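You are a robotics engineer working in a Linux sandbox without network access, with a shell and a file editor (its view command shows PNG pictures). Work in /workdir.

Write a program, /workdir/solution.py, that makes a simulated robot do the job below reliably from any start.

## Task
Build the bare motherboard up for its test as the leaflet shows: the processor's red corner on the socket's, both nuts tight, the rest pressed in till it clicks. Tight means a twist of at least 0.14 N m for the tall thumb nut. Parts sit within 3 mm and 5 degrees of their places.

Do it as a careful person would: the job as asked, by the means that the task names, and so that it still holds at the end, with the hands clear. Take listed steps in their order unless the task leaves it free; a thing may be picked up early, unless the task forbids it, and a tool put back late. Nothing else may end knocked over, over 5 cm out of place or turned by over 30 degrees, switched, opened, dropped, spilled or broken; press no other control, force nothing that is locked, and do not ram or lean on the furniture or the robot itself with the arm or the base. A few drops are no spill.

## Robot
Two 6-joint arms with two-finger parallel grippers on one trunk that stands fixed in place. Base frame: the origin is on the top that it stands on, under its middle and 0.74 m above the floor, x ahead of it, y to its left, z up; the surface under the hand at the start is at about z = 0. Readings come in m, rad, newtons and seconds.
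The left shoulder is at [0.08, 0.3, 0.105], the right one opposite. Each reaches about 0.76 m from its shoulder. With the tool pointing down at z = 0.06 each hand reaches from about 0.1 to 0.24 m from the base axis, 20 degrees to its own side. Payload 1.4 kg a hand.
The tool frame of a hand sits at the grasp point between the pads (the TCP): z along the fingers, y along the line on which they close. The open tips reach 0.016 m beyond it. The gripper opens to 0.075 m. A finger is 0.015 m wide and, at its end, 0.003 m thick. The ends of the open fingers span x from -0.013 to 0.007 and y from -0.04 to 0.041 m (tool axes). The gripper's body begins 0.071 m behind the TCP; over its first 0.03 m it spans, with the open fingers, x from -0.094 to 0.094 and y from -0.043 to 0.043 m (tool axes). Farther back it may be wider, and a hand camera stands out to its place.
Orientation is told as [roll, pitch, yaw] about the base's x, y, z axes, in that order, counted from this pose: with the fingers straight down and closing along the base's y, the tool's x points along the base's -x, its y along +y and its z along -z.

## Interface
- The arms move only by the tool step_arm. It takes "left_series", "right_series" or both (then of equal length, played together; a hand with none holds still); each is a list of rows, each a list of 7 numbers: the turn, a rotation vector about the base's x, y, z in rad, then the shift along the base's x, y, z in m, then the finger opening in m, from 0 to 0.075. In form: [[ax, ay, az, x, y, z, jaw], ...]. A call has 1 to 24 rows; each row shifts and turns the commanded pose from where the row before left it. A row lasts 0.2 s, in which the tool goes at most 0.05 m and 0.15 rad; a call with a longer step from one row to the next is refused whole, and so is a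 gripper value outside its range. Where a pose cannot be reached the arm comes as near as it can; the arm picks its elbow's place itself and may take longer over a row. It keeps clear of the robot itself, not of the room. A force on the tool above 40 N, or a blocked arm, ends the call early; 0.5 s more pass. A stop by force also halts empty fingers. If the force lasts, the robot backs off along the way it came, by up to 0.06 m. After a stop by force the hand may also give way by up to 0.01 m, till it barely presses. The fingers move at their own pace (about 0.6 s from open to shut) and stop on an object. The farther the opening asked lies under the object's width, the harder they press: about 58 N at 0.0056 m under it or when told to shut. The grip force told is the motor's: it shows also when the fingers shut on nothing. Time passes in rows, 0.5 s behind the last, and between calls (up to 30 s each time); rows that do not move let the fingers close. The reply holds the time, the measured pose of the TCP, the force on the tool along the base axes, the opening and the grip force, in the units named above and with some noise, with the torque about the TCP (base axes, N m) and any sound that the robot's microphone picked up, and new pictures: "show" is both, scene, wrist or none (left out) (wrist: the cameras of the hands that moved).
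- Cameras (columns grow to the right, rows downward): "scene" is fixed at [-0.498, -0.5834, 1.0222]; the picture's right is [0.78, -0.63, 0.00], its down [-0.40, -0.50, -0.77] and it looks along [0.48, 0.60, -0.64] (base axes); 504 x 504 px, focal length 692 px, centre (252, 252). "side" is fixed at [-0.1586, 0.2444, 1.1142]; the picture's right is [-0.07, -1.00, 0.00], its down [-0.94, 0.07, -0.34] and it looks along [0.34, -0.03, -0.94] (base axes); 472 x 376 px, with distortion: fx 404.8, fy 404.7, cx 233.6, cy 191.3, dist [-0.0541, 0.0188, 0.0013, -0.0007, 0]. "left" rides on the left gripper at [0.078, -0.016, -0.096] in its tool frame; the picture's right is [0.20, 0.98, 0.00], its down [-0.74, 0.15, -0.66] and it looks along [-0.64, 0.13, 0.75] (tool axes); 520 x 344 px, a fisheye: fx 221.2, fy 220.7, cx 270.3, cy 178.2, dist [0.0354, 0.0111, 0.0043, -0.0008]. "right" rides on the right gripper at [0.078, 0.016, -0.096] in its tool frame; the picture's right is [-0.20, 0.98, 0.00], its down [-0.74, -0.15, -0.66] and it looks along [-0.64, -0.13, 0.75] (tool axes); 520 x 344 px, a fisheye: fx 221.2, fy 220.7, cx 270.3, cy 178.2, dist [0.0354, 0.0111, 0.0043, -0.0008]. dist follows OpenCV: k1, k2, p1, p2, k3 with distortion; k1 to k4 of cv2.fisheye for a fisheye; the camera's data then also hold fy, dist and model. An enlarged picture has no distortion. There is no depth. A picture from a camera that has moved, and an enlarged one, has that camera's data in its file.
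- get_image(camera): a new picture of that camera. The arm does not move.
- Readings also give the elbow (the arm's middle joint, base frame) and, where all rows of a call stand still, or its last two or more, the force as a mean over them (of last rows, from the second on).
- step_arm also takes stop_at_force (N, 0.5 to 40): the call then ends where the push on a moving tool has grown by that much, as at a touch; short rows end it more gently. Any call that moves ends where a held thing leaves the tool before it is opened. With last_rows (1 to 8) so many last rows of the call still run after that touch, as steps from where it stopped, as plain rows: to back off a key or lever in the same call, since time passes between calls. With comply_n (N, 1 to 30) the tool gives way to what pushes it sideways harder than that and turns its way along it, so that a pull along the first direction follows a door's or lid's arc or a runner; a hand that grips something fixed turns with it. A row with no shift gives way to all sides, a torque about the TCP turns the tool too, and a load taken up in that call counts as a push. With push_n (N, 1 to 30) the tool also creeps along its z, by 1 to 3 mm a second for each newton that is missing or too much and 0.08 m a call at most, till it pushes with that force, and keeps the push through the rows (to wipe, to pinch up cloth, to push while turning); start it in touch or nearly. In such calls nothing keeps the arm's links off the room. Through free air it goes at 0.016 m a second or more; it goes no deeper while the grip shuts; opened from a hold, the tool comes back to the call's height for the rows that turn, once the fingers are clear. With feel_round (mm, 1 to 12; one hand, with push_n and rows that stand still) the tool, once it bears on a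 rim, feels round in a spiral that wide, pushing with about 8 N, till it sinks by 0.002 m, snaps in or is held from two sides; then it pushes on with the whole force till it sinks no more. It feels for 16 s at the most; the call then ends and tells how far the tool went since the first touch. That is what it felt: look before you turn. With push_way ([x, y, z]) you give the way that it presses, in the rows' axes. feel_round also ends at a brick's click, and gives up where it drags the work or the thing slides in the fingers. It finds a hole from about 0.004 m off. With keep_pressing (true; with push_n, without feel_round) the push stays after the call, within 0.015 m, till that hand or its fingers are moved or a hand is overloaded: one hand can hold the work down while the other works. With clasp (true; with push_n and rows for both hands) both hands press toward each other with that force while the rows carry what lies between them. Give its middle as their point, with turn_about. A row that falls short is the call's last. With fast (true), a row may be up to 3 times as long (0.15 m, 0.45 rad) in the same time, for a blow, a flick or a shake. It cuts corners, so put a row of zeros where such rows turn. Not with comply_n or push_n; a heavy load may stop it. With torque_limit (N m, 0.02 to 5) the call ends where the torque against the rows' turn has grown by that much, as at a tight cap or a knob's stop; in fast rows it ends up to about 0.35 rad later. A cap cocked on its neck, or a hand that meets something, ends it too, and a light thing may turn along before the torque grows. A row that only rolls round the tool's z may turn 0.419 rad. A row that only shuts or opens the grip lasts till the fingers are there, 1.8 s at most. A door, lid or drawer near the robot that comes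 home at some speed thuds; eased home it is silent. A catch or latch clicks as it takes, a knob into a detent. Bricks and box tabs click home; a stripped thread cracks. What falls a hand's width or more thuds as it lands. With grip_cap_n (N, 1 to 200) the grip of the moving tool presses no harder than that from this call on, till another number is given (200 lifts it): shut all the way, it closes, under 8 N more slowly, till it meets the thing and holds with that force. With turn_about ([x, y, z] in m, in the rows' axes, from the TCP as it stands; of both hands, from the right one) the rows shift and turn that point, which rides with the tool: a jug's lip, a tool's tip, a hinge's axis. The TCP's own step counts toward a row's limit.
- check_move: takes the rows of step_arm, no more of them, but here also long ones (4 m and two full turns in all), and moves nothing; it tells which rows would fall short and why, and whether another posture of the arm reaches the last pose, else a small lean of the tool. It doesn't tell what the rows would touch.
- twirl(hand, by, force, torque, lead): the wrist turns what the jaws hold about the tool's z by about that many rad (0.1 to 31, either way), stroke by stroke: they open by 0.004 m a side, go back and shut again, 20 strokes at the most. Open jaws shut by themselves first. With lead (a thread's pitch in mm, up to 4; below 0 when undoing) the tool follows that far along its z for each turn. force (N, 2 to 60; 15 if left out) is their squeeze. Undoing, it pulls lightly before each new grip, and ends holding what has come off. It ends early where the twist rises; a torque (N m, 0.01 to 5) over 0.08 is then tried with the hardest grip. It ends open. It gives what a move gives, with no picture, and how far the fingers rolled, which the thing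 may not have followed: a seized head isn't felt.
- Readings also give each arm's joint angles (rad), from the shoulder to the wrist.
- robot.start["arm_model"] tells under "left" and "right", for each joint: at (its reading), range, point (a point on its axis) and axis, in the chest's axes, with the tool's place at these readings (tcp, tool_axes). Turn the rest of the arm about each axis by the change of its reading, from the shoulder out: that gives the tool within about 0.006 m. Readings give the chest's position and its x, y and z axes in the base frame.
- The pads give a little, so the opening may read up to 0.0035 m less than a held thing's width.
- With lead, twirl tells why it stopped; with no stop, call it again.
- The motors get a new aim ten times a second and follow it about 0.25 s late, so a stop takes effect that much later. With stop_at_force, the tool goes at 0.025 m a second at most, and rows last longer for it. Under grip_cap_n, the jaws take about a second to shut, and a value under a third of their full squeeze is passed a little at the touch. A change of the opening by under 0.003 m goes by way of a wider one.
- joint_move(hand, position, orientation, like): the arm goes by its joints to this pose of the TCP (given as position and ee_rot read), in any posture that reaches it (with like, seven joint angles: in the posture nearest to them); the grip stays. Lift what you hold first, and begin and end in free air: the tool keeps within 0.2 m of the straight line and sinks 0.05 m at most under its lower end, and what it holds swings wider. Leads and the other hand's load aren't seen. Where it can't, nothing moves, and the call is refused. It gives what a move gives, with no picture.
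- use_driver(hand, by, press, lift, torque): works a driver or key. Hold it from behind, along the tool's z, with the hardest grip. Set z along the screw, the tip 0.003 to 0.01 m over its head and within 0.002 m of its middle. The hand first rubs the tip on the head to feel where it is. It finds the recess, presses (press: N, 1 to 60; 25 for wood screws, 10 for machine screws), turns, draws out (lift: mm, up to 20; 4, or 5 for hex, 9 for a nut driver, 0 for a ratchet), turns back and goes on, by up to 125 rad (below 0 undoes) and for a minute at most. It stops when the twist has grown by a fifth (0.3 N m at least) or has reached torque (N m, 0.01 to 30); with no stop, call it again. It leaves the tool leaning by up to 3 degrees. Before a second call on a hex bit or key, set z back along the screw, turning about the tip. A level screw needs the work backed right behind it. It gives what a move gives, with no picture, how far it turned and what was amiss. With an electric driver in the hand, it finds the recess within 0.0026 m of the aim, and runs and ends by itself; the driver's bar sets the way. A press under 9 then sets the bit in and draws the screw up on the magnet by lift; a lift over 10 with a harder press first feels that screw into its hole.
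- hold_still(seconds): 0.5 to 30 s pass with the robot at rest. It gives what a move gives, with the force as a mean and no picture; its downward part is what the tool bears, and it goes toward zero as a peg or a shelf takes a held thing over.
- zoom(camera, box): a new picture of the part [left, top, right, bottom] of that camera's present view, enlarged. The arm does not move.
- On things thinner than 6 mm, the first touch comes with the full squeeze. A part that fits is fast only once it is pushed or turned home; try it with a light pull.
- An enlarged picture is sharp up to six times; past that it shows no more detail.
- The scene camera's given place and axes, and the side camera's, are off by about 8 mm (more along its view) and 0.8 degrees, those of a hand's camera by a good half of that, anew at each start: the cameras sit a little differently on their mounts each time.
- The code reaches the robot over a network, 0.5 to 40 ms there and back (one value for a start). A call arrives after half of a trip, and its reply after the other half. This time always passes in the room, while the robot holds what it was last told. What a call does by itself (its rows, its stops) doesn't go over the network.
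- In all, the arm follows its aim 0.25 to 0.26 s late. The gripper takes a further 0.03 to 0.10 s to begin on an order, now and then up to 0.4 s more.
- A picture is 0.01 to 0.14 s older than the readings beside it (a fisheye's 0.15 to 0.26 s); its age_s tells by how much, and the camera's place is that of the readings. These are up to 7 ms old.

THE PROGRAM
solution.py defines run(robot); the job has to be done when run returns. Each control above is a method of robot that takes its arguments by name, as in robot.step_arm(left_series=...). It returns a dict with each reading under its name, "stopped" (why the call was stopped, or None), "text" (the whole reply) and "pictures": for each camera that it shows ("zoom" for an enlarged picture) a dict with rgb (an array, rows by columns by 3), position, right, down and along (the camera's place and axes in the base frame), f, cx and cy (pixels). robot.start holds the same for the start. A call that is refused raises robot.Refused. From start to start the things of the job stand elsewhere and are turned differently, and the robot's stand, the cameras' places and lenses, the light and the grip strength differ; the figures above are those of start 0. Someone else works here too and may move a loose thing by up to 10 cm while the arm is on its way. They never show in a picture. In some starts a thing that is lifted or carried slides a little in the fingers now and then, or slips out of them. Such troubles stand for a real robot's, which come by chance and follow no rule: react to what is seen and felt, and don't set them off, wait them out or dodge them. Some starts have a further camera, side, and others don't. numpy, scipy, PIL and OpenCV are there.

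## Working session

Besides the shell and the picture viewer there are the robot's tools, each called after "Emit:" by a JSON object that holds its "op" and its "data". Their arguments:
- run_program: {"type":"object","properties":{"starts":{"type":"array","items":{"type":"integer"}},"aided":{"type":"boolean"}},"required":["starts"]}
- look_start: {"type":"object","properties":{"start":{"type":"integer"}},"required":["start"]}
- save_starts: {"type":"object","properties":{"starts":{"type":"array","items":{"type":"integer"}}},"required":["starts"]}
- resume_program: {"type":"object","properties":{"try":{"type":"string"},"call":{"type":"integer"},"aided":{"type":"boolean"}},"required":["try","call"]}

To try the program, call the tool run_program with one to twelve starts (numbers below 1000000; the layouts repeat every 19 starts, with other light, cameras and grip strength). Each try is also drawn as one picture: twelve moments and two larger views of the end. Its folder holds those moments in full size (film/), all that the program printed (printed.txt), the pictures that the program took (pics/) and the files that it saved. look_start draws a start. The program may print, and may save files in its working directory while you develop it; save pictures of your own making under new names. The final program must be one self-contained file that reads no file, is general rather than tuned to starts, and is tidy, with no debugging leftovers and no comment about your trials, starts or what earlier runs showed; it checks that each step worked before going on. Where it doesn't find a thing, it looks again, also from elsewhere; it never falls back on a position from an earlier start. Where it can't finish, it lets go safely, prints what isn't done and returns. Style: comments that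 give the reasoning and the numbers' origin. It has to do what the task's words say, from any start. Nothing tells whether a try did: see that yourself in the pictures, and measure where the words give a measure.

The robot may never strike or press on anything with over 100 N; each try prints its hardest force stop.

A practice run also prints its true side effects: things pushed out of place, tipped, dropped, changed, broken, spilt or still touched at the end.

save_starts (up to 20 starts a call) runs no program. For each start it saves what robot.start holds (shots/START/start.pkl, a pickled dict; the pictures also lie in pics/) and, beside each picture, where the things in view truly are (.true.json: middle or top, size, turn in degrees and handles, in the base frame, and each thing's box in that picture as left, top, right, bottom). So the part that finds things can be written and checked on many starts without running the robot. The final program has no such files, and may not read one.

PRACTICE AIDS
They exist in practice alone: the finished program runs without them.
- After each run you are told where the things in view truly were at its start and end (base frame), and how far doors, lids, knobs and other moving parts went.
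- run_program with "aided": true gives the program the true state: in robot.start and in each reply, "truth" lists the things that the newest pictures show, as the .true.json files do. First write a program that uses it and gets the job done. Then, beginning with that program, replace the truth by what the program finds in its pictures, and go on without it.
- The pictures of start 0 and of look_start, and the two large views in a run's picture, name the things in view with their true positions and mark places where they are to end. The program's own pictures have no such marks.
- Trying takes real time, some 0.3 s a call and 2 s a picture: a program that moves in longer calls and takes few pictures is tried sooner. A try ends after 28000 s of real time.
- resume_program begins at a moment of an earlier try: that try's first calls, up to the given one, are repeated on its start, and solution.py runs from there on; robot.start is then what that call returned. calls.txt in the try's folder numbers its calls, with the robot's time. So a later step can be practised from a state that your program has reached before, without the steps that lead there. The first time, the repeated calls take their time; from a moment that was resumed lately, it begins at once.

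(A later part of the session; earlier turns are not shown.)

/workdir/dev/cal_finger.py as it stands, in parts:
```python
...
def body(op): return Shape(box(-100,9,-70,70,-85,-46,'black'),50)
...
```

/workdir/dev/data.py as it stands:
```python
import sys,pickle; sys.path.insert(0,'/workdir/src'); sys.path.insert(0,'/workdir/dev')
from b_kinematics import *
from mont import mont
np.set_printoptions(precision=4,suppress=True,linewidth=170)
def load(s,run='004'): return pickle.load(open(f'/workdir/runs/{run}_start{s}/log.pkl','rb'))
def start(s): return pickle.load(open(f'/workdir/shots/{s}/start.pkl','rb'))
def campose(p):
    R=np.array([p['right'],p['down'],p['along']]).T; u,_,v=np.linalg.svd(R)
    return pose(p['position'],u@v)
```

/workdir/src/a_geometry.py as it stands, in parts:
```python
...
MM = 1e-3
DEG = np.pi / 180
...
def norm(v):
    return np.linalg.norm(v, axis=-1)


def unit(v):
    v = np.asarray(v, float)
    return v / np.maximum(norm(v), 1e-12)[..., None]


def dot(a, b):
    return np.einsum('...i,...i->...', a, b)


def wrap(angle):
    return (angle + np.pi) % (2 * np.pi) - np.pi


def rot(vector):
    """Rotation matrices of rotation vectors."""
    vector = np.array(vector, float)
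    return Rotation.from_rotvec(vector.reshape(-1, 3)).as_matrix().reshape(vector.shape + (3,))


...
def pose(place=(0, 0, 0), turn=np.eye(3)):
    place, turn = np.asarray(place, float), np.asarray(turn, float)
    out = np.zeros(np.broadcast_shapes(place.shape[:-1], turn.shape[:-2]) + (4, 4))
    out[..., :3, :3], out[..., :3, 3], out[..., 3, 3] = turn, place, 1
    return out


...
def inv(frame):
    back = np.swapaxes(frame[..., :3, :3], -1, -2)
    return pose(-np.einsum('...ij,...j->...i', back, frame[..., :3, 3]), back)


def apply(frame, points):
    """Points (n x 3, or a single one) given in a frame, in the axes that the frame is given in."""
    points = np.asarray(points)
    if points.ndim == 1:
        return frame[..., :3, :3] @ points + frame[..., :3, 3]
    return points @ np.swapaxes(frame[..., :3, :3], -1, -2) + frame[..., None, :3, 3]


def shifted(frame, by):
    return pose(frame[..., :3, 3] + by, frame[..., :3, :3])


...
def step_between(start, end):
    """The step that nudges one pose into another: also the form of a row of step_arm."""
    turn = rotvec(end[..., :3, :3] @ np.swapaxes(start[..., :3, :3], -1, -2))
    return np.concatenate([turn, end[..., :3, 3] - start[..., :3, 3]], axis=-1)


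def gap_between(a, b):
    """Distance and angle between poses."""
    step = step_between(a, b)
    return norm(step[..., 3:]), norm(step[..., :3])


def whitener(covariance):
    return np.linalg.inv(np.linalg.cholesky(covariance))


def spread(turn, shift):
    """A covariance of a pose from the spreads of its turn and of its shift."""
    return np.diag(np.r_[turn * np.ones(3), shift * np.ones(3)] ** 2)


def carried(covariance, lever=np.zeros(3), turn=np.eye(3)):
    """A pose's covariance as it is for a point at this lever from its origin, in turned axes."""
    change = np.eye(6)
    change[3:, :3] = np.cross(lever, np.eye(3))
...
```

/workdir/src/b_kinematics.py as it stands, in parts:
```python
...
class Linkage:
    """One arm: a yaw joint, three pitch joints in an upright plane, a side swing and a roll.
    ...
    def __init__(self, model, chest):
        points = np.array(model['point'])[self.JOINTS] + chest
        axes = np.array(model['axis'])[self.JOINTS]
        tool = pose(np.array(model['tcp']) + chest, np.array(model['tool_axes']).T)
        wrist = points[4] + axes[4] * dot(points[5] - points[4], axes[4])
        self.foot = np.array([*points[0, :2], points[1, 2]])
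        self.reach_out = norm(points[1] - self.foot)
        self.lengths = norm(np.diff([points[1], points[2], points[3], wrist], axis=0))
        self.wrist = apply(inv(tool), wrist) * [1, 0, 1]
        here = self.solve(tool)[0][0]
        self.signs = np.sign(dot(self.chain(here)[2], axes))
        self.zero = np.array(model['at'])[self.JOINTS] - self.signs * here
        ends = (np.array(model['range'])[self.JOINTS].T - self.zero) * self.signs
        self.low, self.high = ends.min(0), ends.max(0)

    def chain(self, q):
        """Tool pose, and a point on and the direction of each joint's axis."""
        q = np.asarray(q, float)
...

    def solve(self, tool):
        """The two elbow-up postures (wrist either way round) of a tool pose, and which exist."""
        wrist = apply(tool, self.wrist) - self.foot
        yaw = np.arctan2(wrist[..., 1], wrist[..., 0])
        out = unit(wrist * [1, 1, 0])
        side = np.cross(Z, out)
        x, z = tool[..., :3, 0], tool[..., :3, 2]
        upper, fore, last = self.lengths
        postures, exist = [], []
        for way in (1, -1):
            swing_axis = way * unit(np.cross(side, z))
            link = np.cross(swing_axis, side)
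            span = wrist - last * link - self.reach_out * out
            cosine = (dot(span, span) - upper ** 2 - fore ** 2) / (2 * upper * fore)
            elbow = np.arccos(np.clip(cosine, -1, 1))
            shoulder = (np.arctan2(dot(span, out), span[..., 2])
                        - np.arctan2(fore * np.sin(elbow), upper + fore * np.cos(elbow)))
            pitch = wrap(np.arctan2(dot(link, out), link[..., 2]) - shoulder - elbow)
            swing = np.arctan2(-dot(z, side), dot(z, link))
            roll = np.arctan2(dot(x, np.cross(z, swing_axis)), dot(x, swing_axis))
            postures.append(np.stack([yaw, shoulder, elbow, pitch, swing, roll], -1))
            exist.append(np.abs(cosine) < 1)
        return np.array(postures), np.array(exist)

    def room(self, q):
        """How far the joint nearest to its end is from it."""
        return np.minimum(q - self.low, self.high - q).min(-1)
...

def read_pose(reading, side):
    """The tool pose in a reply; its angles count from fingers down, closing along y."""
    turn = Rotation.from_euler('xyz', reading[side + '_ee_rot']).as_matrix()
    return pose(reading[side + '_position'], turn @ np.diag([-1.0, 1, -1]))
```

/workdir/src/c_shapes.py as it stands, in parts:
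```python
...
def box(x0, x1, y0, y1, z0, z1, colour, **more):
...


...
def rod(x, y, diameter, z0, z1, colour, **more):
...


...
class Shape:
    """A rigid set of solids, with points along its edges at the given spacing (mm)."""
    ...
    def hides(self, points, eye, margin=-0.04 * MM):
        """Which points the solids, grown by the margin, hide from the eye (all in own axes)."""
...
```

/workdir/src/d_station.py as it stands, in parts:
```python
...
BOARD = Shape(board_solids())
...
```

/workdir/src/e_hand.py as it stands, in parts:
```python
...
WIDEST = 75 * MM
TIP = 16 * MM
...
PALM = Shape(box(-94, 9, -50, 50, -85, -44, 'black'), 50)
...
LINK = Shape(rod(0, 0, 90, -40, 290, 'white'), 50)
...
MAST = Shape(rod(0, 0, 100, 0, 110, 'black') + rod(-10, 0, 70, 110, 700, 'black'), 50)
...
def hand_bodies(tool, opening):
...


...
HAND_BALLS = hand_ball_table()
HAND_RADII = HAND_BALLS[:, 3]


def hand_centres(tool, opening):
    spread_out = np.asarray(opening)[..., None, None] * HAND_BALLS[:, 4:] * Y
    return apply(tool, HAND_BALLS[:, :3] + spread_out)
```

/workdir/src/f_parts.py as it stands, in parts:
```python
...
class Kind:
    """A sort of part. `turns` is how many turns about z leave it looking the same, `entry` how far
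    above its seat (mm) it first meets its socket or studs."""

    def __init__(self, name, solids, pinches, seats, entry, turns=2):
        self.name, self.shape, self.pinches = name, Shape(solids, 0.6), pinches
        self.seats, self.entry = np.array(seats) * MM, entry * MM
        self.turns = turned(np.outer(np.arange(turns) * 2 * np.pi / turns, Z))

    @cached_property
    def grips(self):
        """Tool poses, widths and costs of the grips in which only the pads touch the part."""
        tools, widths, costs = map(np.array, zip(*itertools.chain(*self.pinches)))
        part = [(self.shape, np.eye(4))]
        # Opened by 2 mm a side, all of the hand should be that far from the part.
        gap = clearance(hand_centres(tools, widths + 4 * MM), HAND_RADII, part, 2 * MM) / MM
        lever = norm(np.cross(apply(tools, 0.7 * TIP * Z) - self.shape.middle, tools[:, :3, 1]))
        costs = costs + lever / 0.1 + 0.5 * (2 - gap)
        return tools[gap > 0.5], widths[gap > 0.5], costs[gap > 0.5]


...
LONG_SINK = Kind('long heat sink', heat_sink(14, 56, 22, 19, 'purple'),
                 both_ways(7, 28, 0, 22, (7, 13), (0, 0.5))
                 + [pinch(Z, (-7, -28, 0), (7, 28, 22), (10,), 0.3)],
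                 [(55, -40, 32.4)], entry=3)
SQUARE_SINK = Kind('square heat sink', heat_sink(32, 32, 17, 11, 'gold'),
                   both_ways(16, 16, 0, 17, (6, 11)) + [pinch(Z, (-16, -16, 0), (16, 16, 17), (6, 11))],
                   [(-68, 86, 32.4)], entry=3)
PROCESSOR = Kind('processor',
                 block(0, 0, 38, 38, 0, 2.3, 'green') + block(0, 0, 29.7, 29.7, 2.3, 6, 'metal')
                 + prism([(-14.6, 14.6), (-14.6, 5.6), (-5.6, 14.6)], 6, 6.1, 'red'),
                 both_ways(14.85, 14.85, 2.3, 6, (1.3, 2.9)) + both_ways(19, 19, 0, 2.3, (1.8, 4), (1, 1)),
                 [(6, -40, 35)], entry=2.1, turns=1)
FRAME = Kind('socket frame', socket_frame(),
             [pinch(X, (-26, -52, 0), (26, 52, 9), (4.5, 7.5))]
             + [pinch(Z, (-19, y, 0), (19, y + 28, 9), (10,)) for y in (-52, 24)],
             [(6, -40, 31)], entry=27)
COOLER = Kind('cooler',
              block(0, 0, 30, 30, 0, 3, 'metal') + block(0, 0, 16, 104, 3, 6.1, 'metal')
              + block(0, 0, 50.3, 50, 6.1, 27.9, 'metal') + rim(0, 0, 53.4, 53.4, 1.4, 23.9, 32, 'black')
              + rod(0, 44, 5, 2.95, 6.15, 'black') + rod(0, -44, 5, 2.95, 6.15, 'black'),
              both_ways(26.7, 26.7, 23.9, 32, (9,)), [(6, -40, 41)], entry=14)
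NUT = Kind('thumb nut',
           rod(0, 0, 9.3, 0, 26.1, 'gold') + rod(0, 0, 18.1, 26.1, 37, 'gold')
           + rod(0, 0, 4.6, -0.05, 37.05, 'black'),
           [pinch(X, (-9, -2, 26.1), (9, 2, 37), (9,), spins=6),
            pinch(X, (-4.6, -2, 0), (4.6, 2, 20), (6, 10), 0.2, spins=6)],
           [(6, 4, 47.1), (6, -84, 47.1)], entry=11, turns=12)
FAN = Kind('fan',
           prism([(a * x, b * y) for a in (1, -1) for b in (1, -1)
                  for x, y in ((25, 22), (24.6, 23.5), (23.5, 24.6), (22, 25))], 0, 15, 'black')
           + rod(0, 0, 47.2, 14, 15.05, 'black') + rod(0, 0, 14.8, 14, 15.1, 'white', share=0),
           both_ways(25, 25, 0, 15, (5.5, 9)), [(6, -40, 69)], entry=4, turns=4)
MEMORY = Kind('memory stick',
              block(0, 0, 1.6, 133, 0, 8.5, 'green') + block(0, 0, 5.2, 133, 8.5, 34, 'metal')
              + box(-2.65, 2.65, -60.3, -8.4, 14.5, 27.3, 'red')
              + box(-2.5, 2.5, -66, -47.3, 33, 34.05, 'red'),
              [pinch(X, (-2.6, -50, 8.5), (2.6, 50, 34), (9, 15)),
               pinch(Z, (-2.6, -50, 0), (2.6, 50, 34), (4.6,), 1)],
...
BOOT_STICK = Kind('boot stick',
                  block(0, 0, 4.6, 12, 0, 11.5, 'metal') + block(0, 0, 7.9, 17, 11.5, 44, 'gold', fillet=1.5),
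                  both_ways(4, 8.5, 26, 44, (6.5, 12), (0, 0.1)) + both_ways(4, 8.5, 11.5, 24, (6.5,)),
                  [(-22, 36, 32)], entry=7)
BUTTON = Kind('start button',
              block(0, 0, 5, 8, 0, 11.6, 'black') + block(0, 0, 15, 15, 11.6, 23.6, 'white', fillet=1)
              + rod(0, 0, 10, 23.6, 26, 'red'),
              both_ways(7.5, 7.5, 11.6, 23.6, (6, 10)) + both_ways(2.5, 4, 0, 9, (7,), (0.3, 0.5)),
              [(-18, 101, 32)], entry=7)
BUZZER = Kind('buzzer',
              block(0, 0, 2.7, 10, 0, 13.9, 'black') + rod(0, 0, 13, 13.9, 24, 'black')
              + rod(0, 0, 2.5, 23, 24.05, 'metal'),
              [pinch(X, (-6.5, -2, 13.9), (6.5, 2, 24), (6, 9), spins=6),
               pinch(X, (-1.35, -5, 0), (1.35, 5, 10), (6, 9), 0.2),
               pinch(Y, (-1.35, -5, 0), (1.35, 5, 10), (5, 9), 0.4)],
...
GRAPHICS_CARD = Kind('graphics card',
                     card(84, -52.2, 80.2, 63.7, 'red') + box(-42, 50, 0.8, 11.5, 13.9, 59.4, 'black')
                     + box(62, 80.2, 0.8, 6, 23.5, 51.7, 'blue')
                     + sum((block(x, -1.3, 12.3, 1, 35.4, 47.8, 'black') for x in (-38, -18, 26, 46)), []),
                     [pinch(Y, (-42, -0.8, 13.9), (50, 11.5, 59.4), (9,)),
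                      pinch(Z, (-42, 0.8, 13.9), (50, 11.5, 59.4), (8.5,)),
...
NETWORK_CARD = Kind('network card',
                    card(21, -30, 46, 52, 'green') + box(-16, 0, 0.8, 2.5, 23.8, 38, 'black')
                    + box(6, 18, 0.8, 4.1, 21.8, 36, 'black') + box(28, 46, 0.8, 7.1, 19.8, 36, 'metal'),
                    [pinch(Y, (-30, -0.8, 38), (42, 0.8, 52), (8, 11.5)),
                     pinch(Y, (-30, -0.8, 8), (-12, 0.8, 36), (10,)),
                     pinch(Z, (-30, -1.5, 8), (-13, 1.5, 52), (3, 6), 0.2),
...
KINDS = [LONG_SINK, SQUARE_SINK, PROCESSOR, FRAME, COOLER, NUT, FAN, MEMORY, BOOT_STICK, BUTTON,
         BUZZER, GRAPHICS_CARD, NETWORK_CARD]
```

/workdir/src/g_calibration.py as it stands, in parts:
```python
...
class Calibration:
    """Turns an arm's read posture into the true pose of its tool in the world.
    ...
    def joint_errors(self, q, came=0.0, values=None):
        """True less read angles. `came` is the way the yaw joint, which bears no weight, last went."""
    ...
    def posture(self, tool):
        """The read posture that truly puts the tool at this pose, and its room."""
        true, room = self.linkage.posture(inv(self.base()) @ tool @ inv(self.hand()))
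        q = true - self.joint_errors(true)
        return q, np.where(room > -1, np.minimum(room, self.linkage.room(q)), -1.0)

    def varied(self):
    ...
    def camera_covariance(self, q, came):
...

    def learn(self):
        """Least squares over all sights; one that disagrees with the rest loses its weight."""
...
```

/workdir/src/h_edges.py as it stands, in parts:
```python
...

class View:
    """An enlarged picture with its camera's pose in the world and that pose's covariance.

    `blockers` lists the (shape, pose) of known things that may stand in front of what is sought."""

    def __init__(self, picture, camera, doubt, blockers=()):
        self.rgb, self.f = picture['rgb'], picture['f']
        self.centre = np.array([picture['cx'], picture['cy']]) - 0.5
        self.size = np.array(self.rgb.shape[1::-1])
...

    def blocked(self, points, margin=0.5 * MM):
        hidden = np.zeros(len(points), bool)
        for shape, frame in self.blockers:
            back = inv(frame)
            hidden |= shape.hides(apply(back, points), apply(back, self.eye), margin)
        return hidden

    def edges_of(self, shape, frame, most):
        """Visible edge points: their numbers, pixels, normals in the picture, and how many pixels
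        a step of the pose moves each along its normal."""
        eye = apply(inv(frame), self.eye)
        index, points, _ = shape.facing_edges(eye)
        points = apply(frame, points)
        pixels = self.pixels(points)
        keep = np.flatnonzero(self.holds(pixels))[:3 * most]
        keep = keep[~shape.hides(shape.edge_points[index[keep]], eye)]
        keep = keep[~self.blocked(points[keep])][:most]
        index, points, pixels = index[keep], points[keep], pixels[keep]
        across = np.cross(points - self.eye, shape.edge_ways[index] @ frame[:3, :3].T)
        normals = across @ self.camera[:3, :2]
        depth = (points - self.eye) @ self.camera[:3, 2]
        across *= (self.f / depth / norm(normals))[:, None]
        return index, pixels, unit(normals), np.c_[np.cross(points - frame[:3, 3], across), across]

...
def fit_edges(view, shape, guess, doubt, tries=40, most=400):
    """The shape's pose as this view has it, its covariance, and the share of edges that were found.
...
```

```bash
cd /workdir/src && python3 - <<'E'
s=open('b_kinematics.py').read()
s=s.replace('''        self.low, self.high = ends.min(0), ends.max(0)
''','''        self.low, self.high = ends.min(0), ends.max(0)
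        # A straight elbow and a swing of a right angle are singular, so they count as ends too.
        self.low[2], self.low[4], self.high[4] = 0.25, -1.4, 1.4
''')
a=s.index("    def solve(self, tool):"); b=s.index("def read_pose")
s=s[:a]+'''    def solve(self, tool):
        """The elbow-up posture of a tool pose, with the wrist outward, and whether there is one."""
        wrist = apply(tool, self.wrist) - self.foot
        yaw = np.arctan2(wrist[..., 1], wrist[..., 0])
        out = unit(wrist * [1, 1, 0])
        side = np.cross(Z, out)
        x, z = tool[..., :3, 0], tool[..., :3, 2]
        upper, fore, last = self.lengths
        swing_axis = unit(np.cross(side, z))
        link = np.cross(swing_axis, side)
        span = wrist - last * link - self.reach_out * out
        cosine = (dot(span, span) - upper ** 2 - fore ** 2) / (2 * upper * fore)
        elbow = np.arccos(np.clip(cosine, -1, 1))
        shoulder = (np.arctan2(dot(span, out), span[..., 2])
                    - np.arctan2(fore * np.sin(elbow), upper + fore * np.cos(elbow)))
        pitch = wrap(np.arctan2(dot(link, out), link[..., 2]) - shoulder - elbow)
        swing = np.arctan2(-dot(z, side), dot(z, link))
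        roll = np.arctan2(dot(x, np.cross(z, swing_axis)), dot(x, swing_axis))
        return np.stack([yaw, shoulder, elbow, pitch, swing, roll], -1), np.abs(cosine) < 1

    def room(self, q):
        """How far the joint nearest to its end is from it."""
        return np.minimum(q - self.low, self.high - q).min(-1)


'''+s[b:]
s=s.replace("here = self.solve(tool)[0][0]","here = self.solve(tool)[0]")
open('b_kinematics.py','w').write(s)
s=open('g_calibration.py').read()
s=s.replace('''        true, room = self.linkage.posture(inv(self.base()) @ tool @ inv(self.hand()))
        q = true - self.joint_errors(true)
        return q, np.where(room > -1, np.minimum(room, self.linkage.room(q)), -1.0)
''','''        true, exists = self.linkage.solve(inv(self.base()) @ tool @ inv(self.hand()))
        q = true - self.joint_errors(true)
        return q, np.where(exists, np.minimum(self.linkage.room(true), self.linkage.room(q)), -1.0)
''')
open('g_calibration.py','w').write(s)
E
cat > j_arm.py <<'E'
from h_edges import *


# ---------------------------------------------------------------------------------------------
# Moving an arm and looking with its camera
# ---------------------------------------------------------------------------------------------

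class Trouble(Exception):
    """A step did not work. What was in hand is made safe, and the step is begun anew."""


class Arm:
    """An arm of the bench. `load` is the thing in its fingers and `hold` that thing's pose there."""

    # Drawn back and high, out of the way of the cameras and of the other arm.
    RESTING = np.array([0, -0.45, 1.5, 1.35, 0, 0])
    # About how far (m) a radian of each joint moves the farthest part of the hand.
    LEVERS = np.array([0.45, 0.45, 0.35, 0.25, 0.2, 0.14])
    # What the calibration leaves unexplained, at the tool.
    WOBBLE = spread(0.002, 0.4 * MM)

    def __init__(self, bench, side):
        start = bench.robot.start
        self.bench, self.side, self.lens = bench, side, start['pictures'][side]
        self.linkage = Linkage(start['arm_model'][side], np.array(start['chest position']))
        eye = inv(read_pose(start, side)) @ camera_pose(self.lens)
        self.calibration = Calibration(self.linkage, eye)
        self.q, self.came = self.linkage.solve(read_pose(start, side))[0], 0.0
        self.note(start)
        self.jaw = self.opening
        self.load = self.hold = None

    def note(self, reply):
        self.read, self.opening = read_pose(reply, self.side), reply[self.side + '_opening']
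        q = self.linkage.solve(self.read)[0]
        self.came = np.clip(self.came + (q[0] - self.q[0]) / 0.003, -1, 1)
        self.q, self.tool = q, self.calibration.tool(q, self.came)

    def skeleton(self, q):
        """The tool's pose, and shoulder, elbow, the forearm's two ends and the swing motor's."""
        true, base = q + self.calibration.joint_errors(q), self.calibration.base()
        tool, points, axes = self.linkage.chain(true)
        shoulder, elbow, pitch, wrist = (points[..., k, :] for k in (1, 2, 3, 4))
        crook = elbow + 0.06 * np.cross(unit(pitch - elbow), axes[..., 2, :])
        joints = np.stack([shoulder, elbow, crook, pitch, wrist - 0.065 * axes[..., 4, :], wrist], -2)
        return base @ tool @ self.calibration.hand(), apply(base, joints)

    def bodies(self):
        """The arm as something that is in the way."""
        joints = self.skeleton(self.q)[1]
        links = [(shape, pose(joints[k], facing(joints[k + 1] - joints[k])))
                 for k, shape in ((0, LINK), (2, LINK), (4, MOTOR))]
        return hand_bodies(self.tool, self.opening) + links

    def clearance(self, q, opening, bodies, most=10 * MM, loaded=False):
        """The least distance of the arm in these postures from the bodies and from itself."""
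        tool, joints = self.skeleton(q)
        hand, links = hand_centres(tool, opening), LINK_BALLS @ joints
        centres, radii = [hand, links], [HAND_RADII, np.full(len(LINK_BALLS), LINK_RADIUS)]
        if loaded and self.load:
            centres.append(apply(tool @ self.hold, self.load.shape.edge_points[:150]))
            radii.append(np.zeros(centres[-1].shape[-2]))
        own = norm(hand[..., OUTER_BALLS, None, :] - links[..., None, :7, :]) - LINK_RADIUS
        own = (own.min(-1) - HAND_RADII[OUTER_BALLS]).min(-1)
        return np.minimum(own, clearance(np.concatenate(centres, -2), np.concatenate(radii), bodies, most))

    def play(self, steps, **options):
        """Sends steps (base axes) as rows, with the fingers told to be at `jaw`."""
        rows = [[*map(float, step), float(np.clip(self.jaw, 0, WIDEST))] for step in steps]
        for first in range(0, len(rows), 24):
            reply = self.bench.call('step_arm', **{self.side + '_series': rows[first:first + 24]}, **options)
            if reply['stopped']:
                break
        return reply

    def follow(self, postures):
        """Goes through postures by straight joint moves, in rows a tenth short of their limits."""
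        reads = [self.read]
        for start, end in zip([self.q, *postures], postures):
            for count in itertools.count(1):
                tools = self.linkage.tool(np.linspace(start, end, count + 1))
                shift, turn = gap_between(tools[:-1], tools[1:])
                if shift.max() < 0.045 and turn.max() < 0.135:
                    break
            # A short last row lets the lagging arm catch up before it turns a corner.
            reads += [*tools[1:-1], self.linkage.tool(end + (start - end) * 0.2 / count), tools[-1]]
        reads = np.array(reads)
        reply = self.play(step_between(reads[:-1], reads[1:]))
        if reply['stopped']:
            raise Trouble(reply['stopped'])

    def route(self, goal):
        """Postures that lead to the goal 15 mm clear of everything, or less near tight ends."""
        bodies, ends = self.bench.bodies(self), np.array([self.q, goal])
        opening = self.opening if self.load else max(self.opening, self.jaw)
        tight = self.clearance(ends, opening, bodies, 15 * MM, True) - 1 * MM

        def free(a, b):
            q = np.linspace(a, b, int(np.abs(a - b) @ self.LEVERS / (15 * MM)) + 2)
            wanted = np.minimum((tight + 0.1 * norm((q[:, None] - ends) * self.LEVERS)).min(1), 15 * MM)
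            return (self.clearance(q, opening, bodies, 16 * MM, True) > wanted).all()

        if free(*ends):
            return [goal]
        random = self.bench.random
        trees = [[[self.q]], [[goal]]]
        for wild in np.linspace(0.2, 1.2, 80):
            via = self.q + random.uniform(-0.1, 1.1) * (goal - self.q)
            via[1:5] += random.uniform(0.1, 2.5 * wild) * (self.RESTING - via)[1:5] / (1 + wild)
            via = np.clip(via + random.normal(size=6) * 0.3 * wild ** 2,
                          self.linkage.low + 0.1, self.linkage.high - 0.1)
            reached = []
            for tree in trees:
                nearest = tree[:1] + sorted(tree[1:], key=lambda path: norm(path[-1] - via))[:2]
                reached.append(next((path + [via] for path in nearest if free(path[-1], via)), None))
                tree += reached[-1:] if reached[-1] else []
            if all(reached):
                return reached[0][1:] + reached[1][-2::-1]
        raise Trouble('the %s arm finds no free way' % self.side)

    def travel(self, goal):
        if np.abs(goal - self.q).max() > 0.02:
            self.follow(self.route(goal))
        if np.abs(goal - self.q).max() > 0.06:
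            self.follow(self.route(goal))
        if np.abs(goal - self.q).max() > 0.1:
            raise Trouble('the %s arm did not get where it was sent' % self.side)

    def posture(self, tool):
        q, room = self.calibration.posture(tool)
        if room < -0.05:
            raise Trouble('out of the %s arm\'s reach' % self.side)
        return q

    def step_to(self, tool):
        """The step, in the base's axes, that takes the tool to this true pose."""
        return step_between(*self.linkage.tool(self.calibration.posture(np.array([self.tool, tool]))[0]))

    def glide(self, tool, pace=15 * MM, **options):
        """A straight move to a near pose, at this pace a row."""
        step = self.step_to(tool)
        count = int(max(norm(step[3:]) / pace, norm(step[:3]) / 0.1)) + 1
        return self.play([step / count] * count, **options)

    def settle(self, tool, point=TIP * Z, within=(0.6 * MM,) * 3, angle=0.008):
        """Corrects until a point of the tool is that near to its place along the world's axes.

        The joints stick and slip by some thousandths of a radian, so each correction is a new
        throw; the demands ease a little with each."""
        for tries in range(16):
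            miss = (apply(tool, point) - apply(self.tool, point)) / within
            if max(norm(miss[:2]), abs(miss[2]), gap_between(self.tool, tool)[1] / angle) < 1 + tries / 10:
                return
            reply = self.glide(tool)
            if reply['stopped']:
                raise Trouble(reply['stopped'])
            if tries > 2 and gap_between(self.tool, tool)[0] > 4 * MM:
                break
        raise Trouble('the %s hand is held off its place' % self.side)

    def set_jaw(self, jaw):
        self.jaw = jaw
        return self.play(np.zeros((2, 6)))

    def view(self, points, *sought):
        """An enlarged picture that takes in these points."""
        self.bench.wait()
        camera = self.tool @ self.calibration.eye
        local = apply(inv(camera), points)
        flat = np.clip(local[:, :2] / np.maximum(local[:, 2:], 0.01), -1.1, 1.1)
        corners = np.array(list(itertools.product(*zip(flat.min(0), flat.max(0)))))
        angle = np.arctan(norm(corners))[:, None]
        bent = unit(corners) * angle * (1 + self.lens['dist'][0] * angle ** 2) * self.lens['f']
        # The enlarged picture spans the box's corners, so the innermost of them bound the box.
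        left, top, right, bottom = bent[:2, 0].max(), bent[::2, 1].max(), bent[2:, 0].min(), bent[1::2, 1].min()
        picture = self.bench.zoom(self.side, np.array([left, top]), np.array([right, bottom]))
        doubt = (self.calibration.camera_covariance(self.q, self.came)
                 + carried(self.WOBBLE, camera[:3, 3] - self.tool[:3, 3]))
        blockers = self.bench.bodies(self, *sought) + hand_bodies(self.tool, self.opening)[:2]
        return View(picture, camera, doubt, blockers)

    def viewpoint(self, points, distance, earlier=(), sought=()):
        """The best posture from which to see these points, and its cost.

        Best is near to the present posture, about that far off, unlike the earlier eyes, and not
        from straight above, where flat faces glare."""
        random, count, target = self.bench.random, 2000, points.mean(0)
        turns = (rot(Z * random.uniform(-np.pi, np.pi, (count, 1)))
                 @ rot(random.normal(size=(count, 3)) * [0.35, 0.4, 0]) @ np.diag([-1.0, 1, -1]))
        # The camera sees past its own fingertips from 0.25 rad above its axis on.
        rays = unit(random.uniform((-0.3, -0.65, 1), (0.3, -0.4, 1), (count, 3)))
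        far = np.exp(random.uniform(-0.15, 0.9, count) * random.random(count))
        ahead = apply(self.calibration.eye, rays * (distance * far)[:, None])
        tools = pose(target - np.einsum('nij,nj->ni', turns, ahead), turns)
        q, room = self.calibration.posture(tools)
        eyes = apply(tools, self.calibration.eye[:3, 3])
        ways = unit(eyes - target)
        costs = (1.5 * norm((q - self.q) * self.LEVERS) + 2 * np.abs(np.log(far))
                 + 4 * (np.arcsin(ways[:, 2]) - 55 * DEG) ** 2 + np.where(room > 0.1, 0, np.inf))
        for eye in earlier:
            costs += 2 * np.exp(-(norm(ways - unit(eye - target)) / 0.5) ** 2)
        best = np.argsort(costs)[:min(np.isfinite(costs).sum(), 150)]
        gaps = self.clearance(q[best], max(self.opening, self.jaw), self.bench.bodies(self), 20 * MM, True)
        best = best[gaps >= 20 * MM][:20]
        if not len(best):
            return None, np.inf
        blockers = self.bench.bodies(self, *sought)
        costs = costs[best] + [4 * hidden(points, eye, blockers).mean() for eye in eyes[best]]
        return q[best[np.argmin(costs)]], costs.min()

    def learn_from(self, view, tries=40):
        """Fits the board in a view. Gives its pose there, and improves the calibration by it."""
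        seen, left, quality = fit_edges(view, BOARD, np.eye(4), carried(view.doubt, -view.eye), tries, 700)
        if quality < 0.45:
            return None
        camera = inv(seen) @ view.camera
        doubt = carried(left, view.eye) + carried(self.WOBBLE, view.eye - self.tool[:3, 3])
        self.calibration.sights.append((self.q, self.came, camera, whitener(doubt)))
        self.calibration.learn()
        self.tool = self.calibration.tool(self.q, self.came)
        return self.tool @ self.calibration.eye @ inv(camera)

    def find_fingers(self):
        """Sets the camera's place on the hand by a look at the fingers, wide and nearly shut."""
        eye = self.calibration.eye
        views = []
        for jaw in (WIDEST, 20 * MM):
            self.set_jaw(jaw)
            shape = hand_bodies(self.tool, self.opening)[0][0]
            view = self.view(apply(self.tool, around(shape.corners[shape.corners[:, 2] > -0.02], 10 * MM)))
            view.camera, view.blockers = eye, [(PALM, np.eye(4))]
            views.append((view, shape))
        frame, doubt = np.eye(4), carried(spread(0.003, 5 * MM), -eye[:3, 3])
        for view, shape in views:
            frame, doubt, quality = fit_edges(view, shape, frame, 2 * doubt, 300)
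        if quality > 0.4:
            self.calibration.eye = inv(frame) @ eye
        return quality > 0.4
E
python3 - <<'E'
s=open('a_geometry.py').read()
s=s.replace('''def whitener(''','''def facing(z):
    """Axes whose z points this way."""
    z = unit(z)
    x = unit(np.cross(z, np.eye(3)[np.argmin(np.abs(z), -1)]))
    return np.stack([x, np.cross(z, x), z], -1)


def around(points, reach):
    """Points that lie this far from the given ones along each axis."""
    return (np.reshape(points, (-1, 1, 3)) + reach * np.r_[np.eye(3), -np.eye(3)]).reshape(-1, 3)


def whitener(''')
open('a_geometry.py','w').write(s)
s=open('e_hand.py').read()
s=s.replace('''FOOT =''','''MOTOR = Shape(rod(0, 0, 80, -38, 100, 'black'), 50)
FOOT =''')
s=s.replace('''HAND_RADII = HAND_BALLS[:, 3]
''','''HAND_RADII = HAND_BALLS[:, 3]
OUTER_BALLS = [0, 1, -5, -4]  # the fingertips and the camera, which may meet their own arm
# Balls along the arm, as mixes of the six points of its skeleton.
LINK_BALLS = np.array([[max(1 - abs(at - k), 0) for k in range(6)]
                       for at in (0.4, 0.6, 0.8, 1, 2, 2.25, 2.5, 2.75, 3, 4, 4.5)])
LINK_RADIUS = 42 * MM
''')
open('e_hand.py','w').write(s)
s=open('c_shapes.py').read()
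s+='''

def hidden(points, eye, bodies, margin=-0.04 * MM):
    """Which points the bodies, grown by the margin, hide from the eye."""
    result = np.zeros(len(points), bool)
    rays = points - eye
    for shape, frame in bodies:
        middle = apply(frame, shape.middle) - eye
        nearest = rays * np.clip(rays @ middle / dot(rays, rays), 0, 1)[:, None]
        near = np.flatnonzero(~result & (norm(nearest - middle) < shape.radius + margin))
        if len(near):
            back = inv(frame)
            result[near] = shape.hides(apply(back, points[near]), apply(back, eye), margin)
    return result
'''
open('c_shapes.py','w').write(s)
s=open('h_edges.py').read()
s=s.replace('''class View:''','''def camera_pose(picture):
    axes = np.array([picture['right'], picture['down'], picture['along']]).T
    return pose(picture['position'], Rotation.from_matrix(axes).as_matrix())


class View:''')
a=s.index("    def blocked("); b=s.index("    def edges_of(")
s=s[:a]+'''    def blocked(self, points):
        """Which points known things hide. What a point merely rests on does not count."""
        return hidden(points + 4 * MM * unit(self.eye - points), self.eye, self.blockers, 0.5 * MM)

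'''+s[b:]
open('h_edges.py','w').write(s)
E
```

```text
(no output)
```

```bash
cd /workdir/src && cat > k_bench.py <<'E'
from j_arm import *


# ---------------------------------------------------------------------------------------------
# The bench: the robot, and what is known of the things on the table
# ---------------------------------------------------------------------------------------------

class Thing:
    """One part: its pose and that pose's covariance where known, and its seat once it is fitted."""

    def __init__(self, kind):
        self.kind, self.shape, self.name = kind, kind.shape, kind.name
        self.pose = self.doubt = self.seat = None

    def points(self, reach=0.0):
        return around(apply(self.pose, self.shape.edge_points[:40]), reach)


class Bench:
    def __init__(self, robot):
        self.robot, self.random = robot, np.random.default_rng(0)
        self.arms = [Arm(self, side) for side in ('left', 'right')]
        self.things = [Thing(kind) for kind in KINDS for _ in kind.seats]
        self.base, self.still = np.eye(4), True

    def set_base(self, base):
        self.base = base
        for arm in self.arms:
            arm.calibration.told_base = base
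            arm.tool = arm.calibration.tool(arm.q)

    def other(self, arm):
        return self.arms[arm is self.arms[0]]

    def call(self, control, **arguments):
        reply = getattr(self.robot, control)(**arguments)
        for arm in self.arms:
            arm.note(reply)
            if arm.load:
                arm.load.pose = arm.tool @ arm.hold
        self.still = control == 'hold_still'
        return reply

    def wait(self):
        """A hand's picture is a quarter of a second old, so the arm must have stood that long."""
        if not self.still:
            self.call('hold_still', seconds=0.5)

    def zoom(self, camera, first, last):
        """The enlarged picture between two corners, in pixels from the camera's centre."""
        lens = self.robot.start['pictures'][camera]
        centre, size = np.array([lens['cx'], lens['cy']]), np.array(lens['rgb'].shape[1::-1])
        half = np.clip((last - first) / 2, size[0] / 16, size / 2)
        middle = np.clip(centre + (first + last) / 2, half, size - half)
        box = [int(edge) for edge in np.r_[middle - half, middle + half]]
        return self.robot.zoom(camera=camera, box=box)['pictures']['zoom']

    def bodies(self, *without):
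        """The (shape, pose) of everything known, but for these things, and these arms with their loads."""
        without += tuple(arm.load for arm in self.arms if arm in without)
        bodies = STATION + [(MAST, self.base)]
        for arm in self.arms:
            bodies.append((FOOT, arm.calibration.base() @ pose(arm.linkage.foot)))
            bodies += [] if arm in without else arm.bodies()
        return bodies + [(thing.shape, thing.pose) for thing in self.things
                         if thing.pose is not None and thing not in without]

    def calibrate(self, arm):
        """Looks at the board from one side after another, till the arm's errors are known."""
        corners, eyes = BOARD.edge_points[:60], []
        for _ in range(14):
            q = arm.viewpoint(corners, 0.23, eyes)[0]
            if q is None:
                continue
            arm.travel(q)
            view = arm.view(corners)
            eyes.append(view.eye)
            arm.learn_from(view, 40 if len(arm.calibration.sights) > 2 else 300)
            if len(arm.calibration.sights) >= 8:
                return
        raise Trouble('the %s hand does not see the board well' % arm.side)
E
cat > l_plan.py <<'E'
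from k_bench import *


# ---------------------------------------------------------------------------------------------
# Planning the grips that take a part from where it lies to its seat. Costs stand for risk: about
# 0.5 for a good grip, about 1 for a millimetre of clearance, 2.5 for a change of grip.
# ---------------------------------------------------------------------------------------------

STANDOFF = 30 * MM  # a hand comes and goes this far along its fingers
SLACK = 5 * MM      # and is opened this much wider than its grip
REGRIP = 2.5


def backed(tool, by=STANDOFF):
    return tool @ pose(-by * Z)


def gap_cost(gap):
    return np.where(gap > -0.2 * MM, 1.5 / (np.maximum(gap / MM, -0.2) + 0.5), np.inf)


def room_cost(room):
    return np.where(room > 0.04, 0.05 / np.maximum(room, 0.04), np.inf)


def reach_costs(bench, thing, frame, lift):
    """For each arm and grip, the cost of getting the hand to the part at this pose, and both away."""
    tools, widths, _ = thing.kind.grips
    costs = np.full((2, len(tools)), np.inf)
    downward = np.flatnonzero((frame @ tools)[:, 2, 2] < -0.4)
    at = frame @ tools[downward]
    way = np.stack([backed(at, by) for by in (0, 0.3 * STANDOFF, 0.6 * STANDOFF, STANDOFF)]
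                   + [shifted(at, lift * Z)], 1)
    for arm, row in zip(bench.arms, costs):
        q, room = arm.calibration.posture(way)
        within = room.min(1) > 0.04
        if within.any():
            grips = downward[within]
            bodies = bench.bodies(thing, *bench.arms)
            gaps = arm.clearance(q[within], widths[grips, None] + SLACK, bodies, 8 * MM).min(1)
            row[grips] = gap_cost(gaps) + room_cost(room[within].min(1)) + 1 + at[within, 2, 2]
    return costs


@lru_cache(None)
def sharing_costs(kind):
    """For each two grips, the cost of having both hands on the part at once."""
    tools, widths, _ = kind.grips
    centres = hand_centres(tools, widths + SLACK)
    # Only the fingers are placed to the millimetre; the rest of the hands keep farther apart.
    radii = HAND_RADII + np.clip(-0.15 * HAND_BALLS[:, 2], 0, 12 * MM)
    gaps = np.full((len(tools),) * 2, -1.0)
    for k, (tool, width) in enumerate(zip(tools, widths)):
        apart = np.flatnonzero(tools[:k, :3, 2] @ tool[:3, 2] < 0.55)
        if len(apart):
            gaps[k, apart] = clearance(centres[apart], radii, hand_bodies(tool, width + SLACK), 8 * MM)
    return 2 * gap_cost(np.maximum(gaps, gaps.T) - 0.5 * MM)


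def meeting_pose(bench, thing, grips):
    """A pose of the part in the air at which the left and the right hand can take these grips."""
    tools, widths, _ = thing.kind.grips
    random, count = bench.random, 4000
    places = apply(bench.base, random.uniform((0.17, -0.1, 0.13), (0.38, 0.1, 0.33), (count, 3)))
    frames = pose(places, Rotation.random(count, random).as_matrix()) @ pose(-thing.shape.middle)
    rooms = np.ones(count)
    for arm, grip in zip(bench.arms, grips):
        for by in (0, 1.5 * STANDOFF):
            rooms = np.minimum(rooms, arm.calibration.posture(backed(frames @ tools[grip], by))[1])
            frames, rooms = frames[rooms > 0.12], rooms[rooms > 0.12]
    bodies = bench.bodies(thing, *bench.arms)
    for frame in frames[np.argsort(-rooms)[:30]]:
        if all(arm.clearance(arm.posture(backed(frame @ tools[grip], by)), widths[grip], bodies, 25 * MM) >= 25 * MM
               for arm, grip in zip(bench.arms, grips) for by in (0, 1.5 * STANDOFF)):
            return frame
    return None


def free_spots(bench, thing):
    """Level places on the mat or the table with room for the part and the fingers."""
    spots = np.array(list(itertools.product(np.arange(-220, 130, 15), np.arange(-310, 311, 15), [0]))) * MM
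    reach = norm(thing.shape.half[:2]) + 8 * MM
    outside = (np.abs(spots - MAT.middle) - MAT.half)[:, :2].max(1)
    spots[outside < 0, 2] = MAT_TOP * MM
    spots = spots[np.abs(outside) > reach]
    bodies = [body for body in bench.bodies(thing, *bench.arms) if body[0] not in (MAT, TABLE)]
    return spots[clearance(spots[:, None] + 10 * MM * Z, reach, bodies, 12 * MM) >= 12 * MM]


def resting_poses(bench, thing):
    """Where the part may be stood upright for a new grip: between the arms, or in front of one."""
    spots = free_spots(bench, thing)
    if not thing.kind.stands or not len(spots):
        return []
    wanted = apply(bench.base, np.array([(0.22, 0, 0), (0.25, 0.15, 0), (0.25, -0.15, 0)]))
    spots = spots[np.unique(norm(spots - wanted[:, None]).argmin(1))]
    return [pose(spot, rot(Z * yaw)) for spot in spots for yaw in np.arange(8) * np.pi / 4]


def plan_grips(bench, thing, seat, shunned):
    """The cheapest chain of (how, arm, grip, the part's pose) that ends in the seat.

    It begins with the grip of the hand that holds the part, if one does. `shunned` adds a cost to
    each arm's grips that have gone wrong before."""
    kind = thing.kind
    tools, _, own = kind.grips
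    own = own + shunned
    holder = next((arm for arm in bench.arms if arm.load is thing), None)
    if holder:
        first = np.full(own.shape, np.inf)
        shift, turn = gap_between(tools, inv(holder.hold))
        first[bench.arms.index(holder), np.argmin(shift + 0.03 * turn)] = 0
    else:
        first = reach_costs(bench, thing, thing.pose, STANDOFF)
    goals = pose(seat) @ kind.turns
    lasts = np.array([reach_costs(bench, thing, shifted(goal, kind.drop * Z), kind.entry + 15 * MM)
                      for goal in goals])
    # A part goes in best from straight above its middle.
    lasts += 3 * (1 + tools[:, 2, 2]) + norm(apply(tools, 0.7 * TIP * Z)[:, :2]) / 0.04
    direct = (first + own + lasts.min(0)).min() < 2 * REGRIP
    rests = [] if direct else resting_poses(bench, thing)
    resting = np.array([reach_costs(bench, thing, rest, STANDOFF) for rest in rests] + [np.inf * np.ones_like(own)])
    sharing = np.full((len(tools),) * 2, np.inf) if direct else sharing_costs(kind).copy()
    meetings = {}
    for _ in range(60):
        # ahead[k] is the cost from each grip on, with k changes of grip at the most.
        ahead = [own + lasts.min(0)]
        for _ in range(3):
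            handed = np.array([(sharing + ahead[-1][1]).min(1), (sharing.T + ahead[-1][0]).min(1)])
            rested = (resting + (resting + ahead[-1]).min((1, 2), keepdims=True)).min(0)
            ahead.append(np.minimum(ahead[0], own + REGRIP + np.minimum(handed, rested)))
        total = first + ahead.pop()
        if not np.isfinite(total.min()):
            break
        side, grip = np.unravel_index(np.argmin(total), total.shape)
        chain = [('hold' if holder else 'pick', bench.arms[side], grip, thing.pose)]
        while ahead and chain[-1][3] is not None:
            later = ahead.pop()
            handed = (sharing.T if side else sharing)[grip] + later[1 - side]
            rested = resting[:, side, grip, None, None] + resting + later
            if lasts[:, side, grip].min() <= REGRIP + min(handed.min(), rested.min()):
                break
            if rested.min() < handed.min():
                rest, side, grip = np.unravel_index(np.argmin(rested), rested.shape)
                chain.append(('rest', bench.arms[side], grip, rests[rest]))
                continue
            pair = (np.argmin(handed), grip) if side else (grip, np.argmin(handed))
            if pair not in meetings:
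                meetings[pair] = meeting_pose(bench, thing, pair)
            if meetings[pair] is None:
                left, right = (gap_between(tools, tools[k])[1] < 0.1 for k in pair)
                sharing[np.ix_(left, right)] = np.inf
            side, grip = 1 - side, pair[1 - side]
            chain.append(('hand', bench.arms[side], grip, meetings[pair]))
        if chain[-1][3] is not None:
            bench.plan_cost = total.min()
            return chain + [('seat', bench.arms[side], grip, goals[np.argmin(lasts[:, side, grip])])]
    raise Trouble('no grip takes it to its seat')
E
python3 - <<'E'
s=open('f_parts.py').read()
s=s.replace('''    above its seat (mm) it first meets its socket or studs."""

    def __init__(self, name, solids, pinches, seats, entry, turns=2):''','''    above its seat (mm) it first meets its socket or studs, `drop` how far above it may be let go,
    and `stands` whether it stands firmly on the table."""

    def __init__(self, name, solids, pinches, seats, entry, turns=2, drop=0, stands=False):''')
s=s.replace("self.seats, self.entry = np.array(seats) * MM, entry * MM","self.seats, self.entry, self.drop, self.stands = np.array(seats) * MM, entry * MM, drop * MM, stands")
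s=s.replace("32.4)], entry=3)","32.4)], entry=3, stands=True)").replace("entry=2.1, turns=1)","entry=2.1, turns=1, stands=True)").replace("entry=27)","entry=27, drop=5, stands=True)").replace("entry=14)","entry=14, stands=True)").replace("entry=4, turns=4)","entry=4, turns=4, stands=True)")
open('f_parts.py','w').write(s)
E
cd ../dev && cat > tposes.py <<'E'
"""rough true poses of all parts for each layout, for offline planner tests"""
from data import *
from f_parts import *
from pcal import truth,board_at
NAMES={'test processor':PROCESSOR,'socket frame':FRAME,'heat sink cooler':COOLER,'tall thumb nut':NUT,'clip-on fan':FAN,'silver memory stick':MEMORY,'square heat sink':SQUARE_SINK,'long heat sink':LONG_SINK,'boot stick':BOOT_STICK,'start button plug':BUTTON,'buzzer':BUZZER,'graphics card':GRAPHICS_CARD,'network card':NETWORK_CARD}
if __name__=='__main__':
    import json,glob
    for s in (1,3,8,12,16):
        for f in sorted(glob.glob(f'/workdir/shots/{s}/pics/*scene.true.json')):
            for t in json.load(open(f))['things']:
                if 'card' in t['name'] or t.get('tilt',0)>5: print(s,t)
E
python3 tposes.py
```

```text
1 {'name': 'clip-on fan', 'centre': [0.157, -0.269, 0.015], 'size': [0.05, 0.05, 0.015], 'yaw': 171.0, 'tilt': 16, 'foot_top_z': [0.0, 0.03]}
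1 {'name': 'graphics card', 'centre': [0.467, 0.116, 0.018], 'size': [0.02, 0.133, 0.068], 'yaw': 89.0, 'tilt': 90, 'foot_top_z': [0.005, 0.032], 'box': [271, 201, 332, 246]}
1 {'name': 'network card', 'centre': [0.45, 0.409, 0.014], 'size': [0.016, 0.077, 0.056], 'yaw': -90.0, 'tilt': 95, 'foot_top_z': [0.0, 0.027], 'box': [191, 164, 223, 180]}
1 {'name': 'square heat sink', 'centre': [0.326, 0.427, 0.015], 'size': [0.032, 0.032, 0.017], 'yaw': 82.0, 'tilt': 27, 'foot_top_z': [0.0, 0.031], 'box': [154, 184, 173, 197]}
3 {'name': 'heat sink cooler', 'centre': [0.152, -0.198, 0.019], 'size': [0.104, 0.054, 0.032], 'yaw': 109.0, 'tilt': 10, 'foot_top_z': [-0.005, 0.044], 'box': [293, 384, 356, 426]}
3 {'name': 'graphics card', 'centre': [0.327, 0.462, 0.01], 'size': [0.02, 0.133, 0.068], 'yaw': -54.0, 'tilt': 90, 'foot_top_z': [0.0, 0.02], 'box': [97, 93, 130, 149]}
3 {'name': 'network card', 'centre': [0.478, 0.094, 0.016], 'size': [0.016, 0.077, 0.056], 'yaw': 90.0, 'tilt': 90, 'foot_top_z': [0.005, 0.028], 'box': [271, 145, 317, 188]}
3 {'name': 'square heat sink', 'centre': [0.155, 0.159, 0.016], 'size': [0.032, 0.032, 0.017], 'yaw': -4.0, 'tilt': 90, 'foot_top_z': [0.0, 0.032], 'box': [148, 270, 170, 292]}
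3 {'name': 'long heat sink', 'centre': [0.155, 0.221, 0.018], 'size': [0.056, 0.014, 0.022], 'yaw': 171.0, 'tilt': 15, 'foot_top_z': [0.0, 0.036], 'box': [117, 247, 147, 276]}
8 {'name': 'clip-on fan', 'centre': [0.186, -0.28, 0.016], 'size': [0.05, 0.05, 0.015], 'yaw': 162.0, 'tilt': 15, 'foot_top_z': [0.0, 0.031], 'box': [333, 437, 346, 452]}
8 {'name': 'graphics card', 'centre': [0.318, 0.287, 0.023], 'size': [0.02, 0.133, 0.068], 'yaw': -161.0, 'tilt': 98, 'foot_top_z': [0.004, 0.041], 'box': [116, 163, 193, 195]}
8 {'name': 'network card', 'centre': [0.497, 0.349, 0.016], 'size': [0.016, 0.077, 0.056], 'yaw': 162.0, 'tilt': 107, 'foot_top_z': [0.0, 0.032], 'box': [186, 99, 222, 129]}
8 {'name': 'long heat sink', 'centre': [0.351, 0.423, 0.021], 'size': [0.056, 0.014, 0.022], 'yaw': -97.0, 'tilt': 21, 'foot_top_z': [0.0, 0.041], 'box': [110, 124, 133, 144]}
12 {'name': 'clip-on fan', 'centre': [0.144, -0.108, 0.014], 'size': [0.05, 0.05, 0.015], 'yaw': -114.0, 'tilt': 11, 'foot_top_z': [0.0, 0.027], 'box': [267, 318, 293, 345]}
12 {'name': 'graphics card', 'centre': [0.304, 0.48, 0.019], 'size': [0.02, 0.133, 0.068], 'yaw': 90.0, 'tilt': 78, 'foot_top_z': [-0.005, 0.043], 'box': [123, 155, 161, 165]}
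12 {'name': 'network card', 'centre': [0.448, 0.422, 0.036], 'size': [0.016, 0.077, 0.056], 'yaw': -133.0, 'tilt': 32, 'foot_top_z': [0.005, 0.068]}
12 {'name': 'square heat sink', 'centre': [0.177, 0.483, 0.015], 'size': [0.032, 0.032, 0.017], 'yaw': 124.0, 'tilt': 27, 'foot_top_z': [0.0, 0.029], 'box': [101, 193, 107, 204]}
12 {'name': 'long heat sink', 'centre': [0.149, 0.348, 0.017], 'size': [0.056, 0.014, 0.022], 'yaw': 7.0, 'tilt': 14, 'foot_top_z': [0.0, 0.034], 'box': [142, 221, 148, 234]}
12 {'name': 'buzzer', 'centre': [0.407, 0.338, 0.018], 'size': [0.013, 0.013, 0.024], 'yaw': -85.0, 'tilt': 90, 'foot_top_z': [0.009, 0.028], 'box': [196, 155, 204, 165]}
16 {'name': 'clip-on fan', 'centre': [0.21, -0.381, 0.015], 'size': [0.05, 0.05, 0.015], 'yaw': -109.0, 'tilt': 15, 'foot_top_z': [0.0, 0.031], 'box': [337, 424, 382, 470]}
16 {'name': 'graphics card', 'centre': [0.165, 0.269, 0.018], 'size': [0.02, 0.133, 0.068], 'yaw': 180.0, 'tilt': 62, 'foot_top_z': [-0.006, 0.043], 'box': [61, 191, 121, 252]}
16 {'name': 'network card', 'centre': [0.411, 0.318, 0.032], 'size': [0.016, 0.077, 0.056], 'yaw': 121.0, 'tilt': 0, 'foot_top_z': [0.003, 0.06], 'box': [158, 125, 175, 162]}
```

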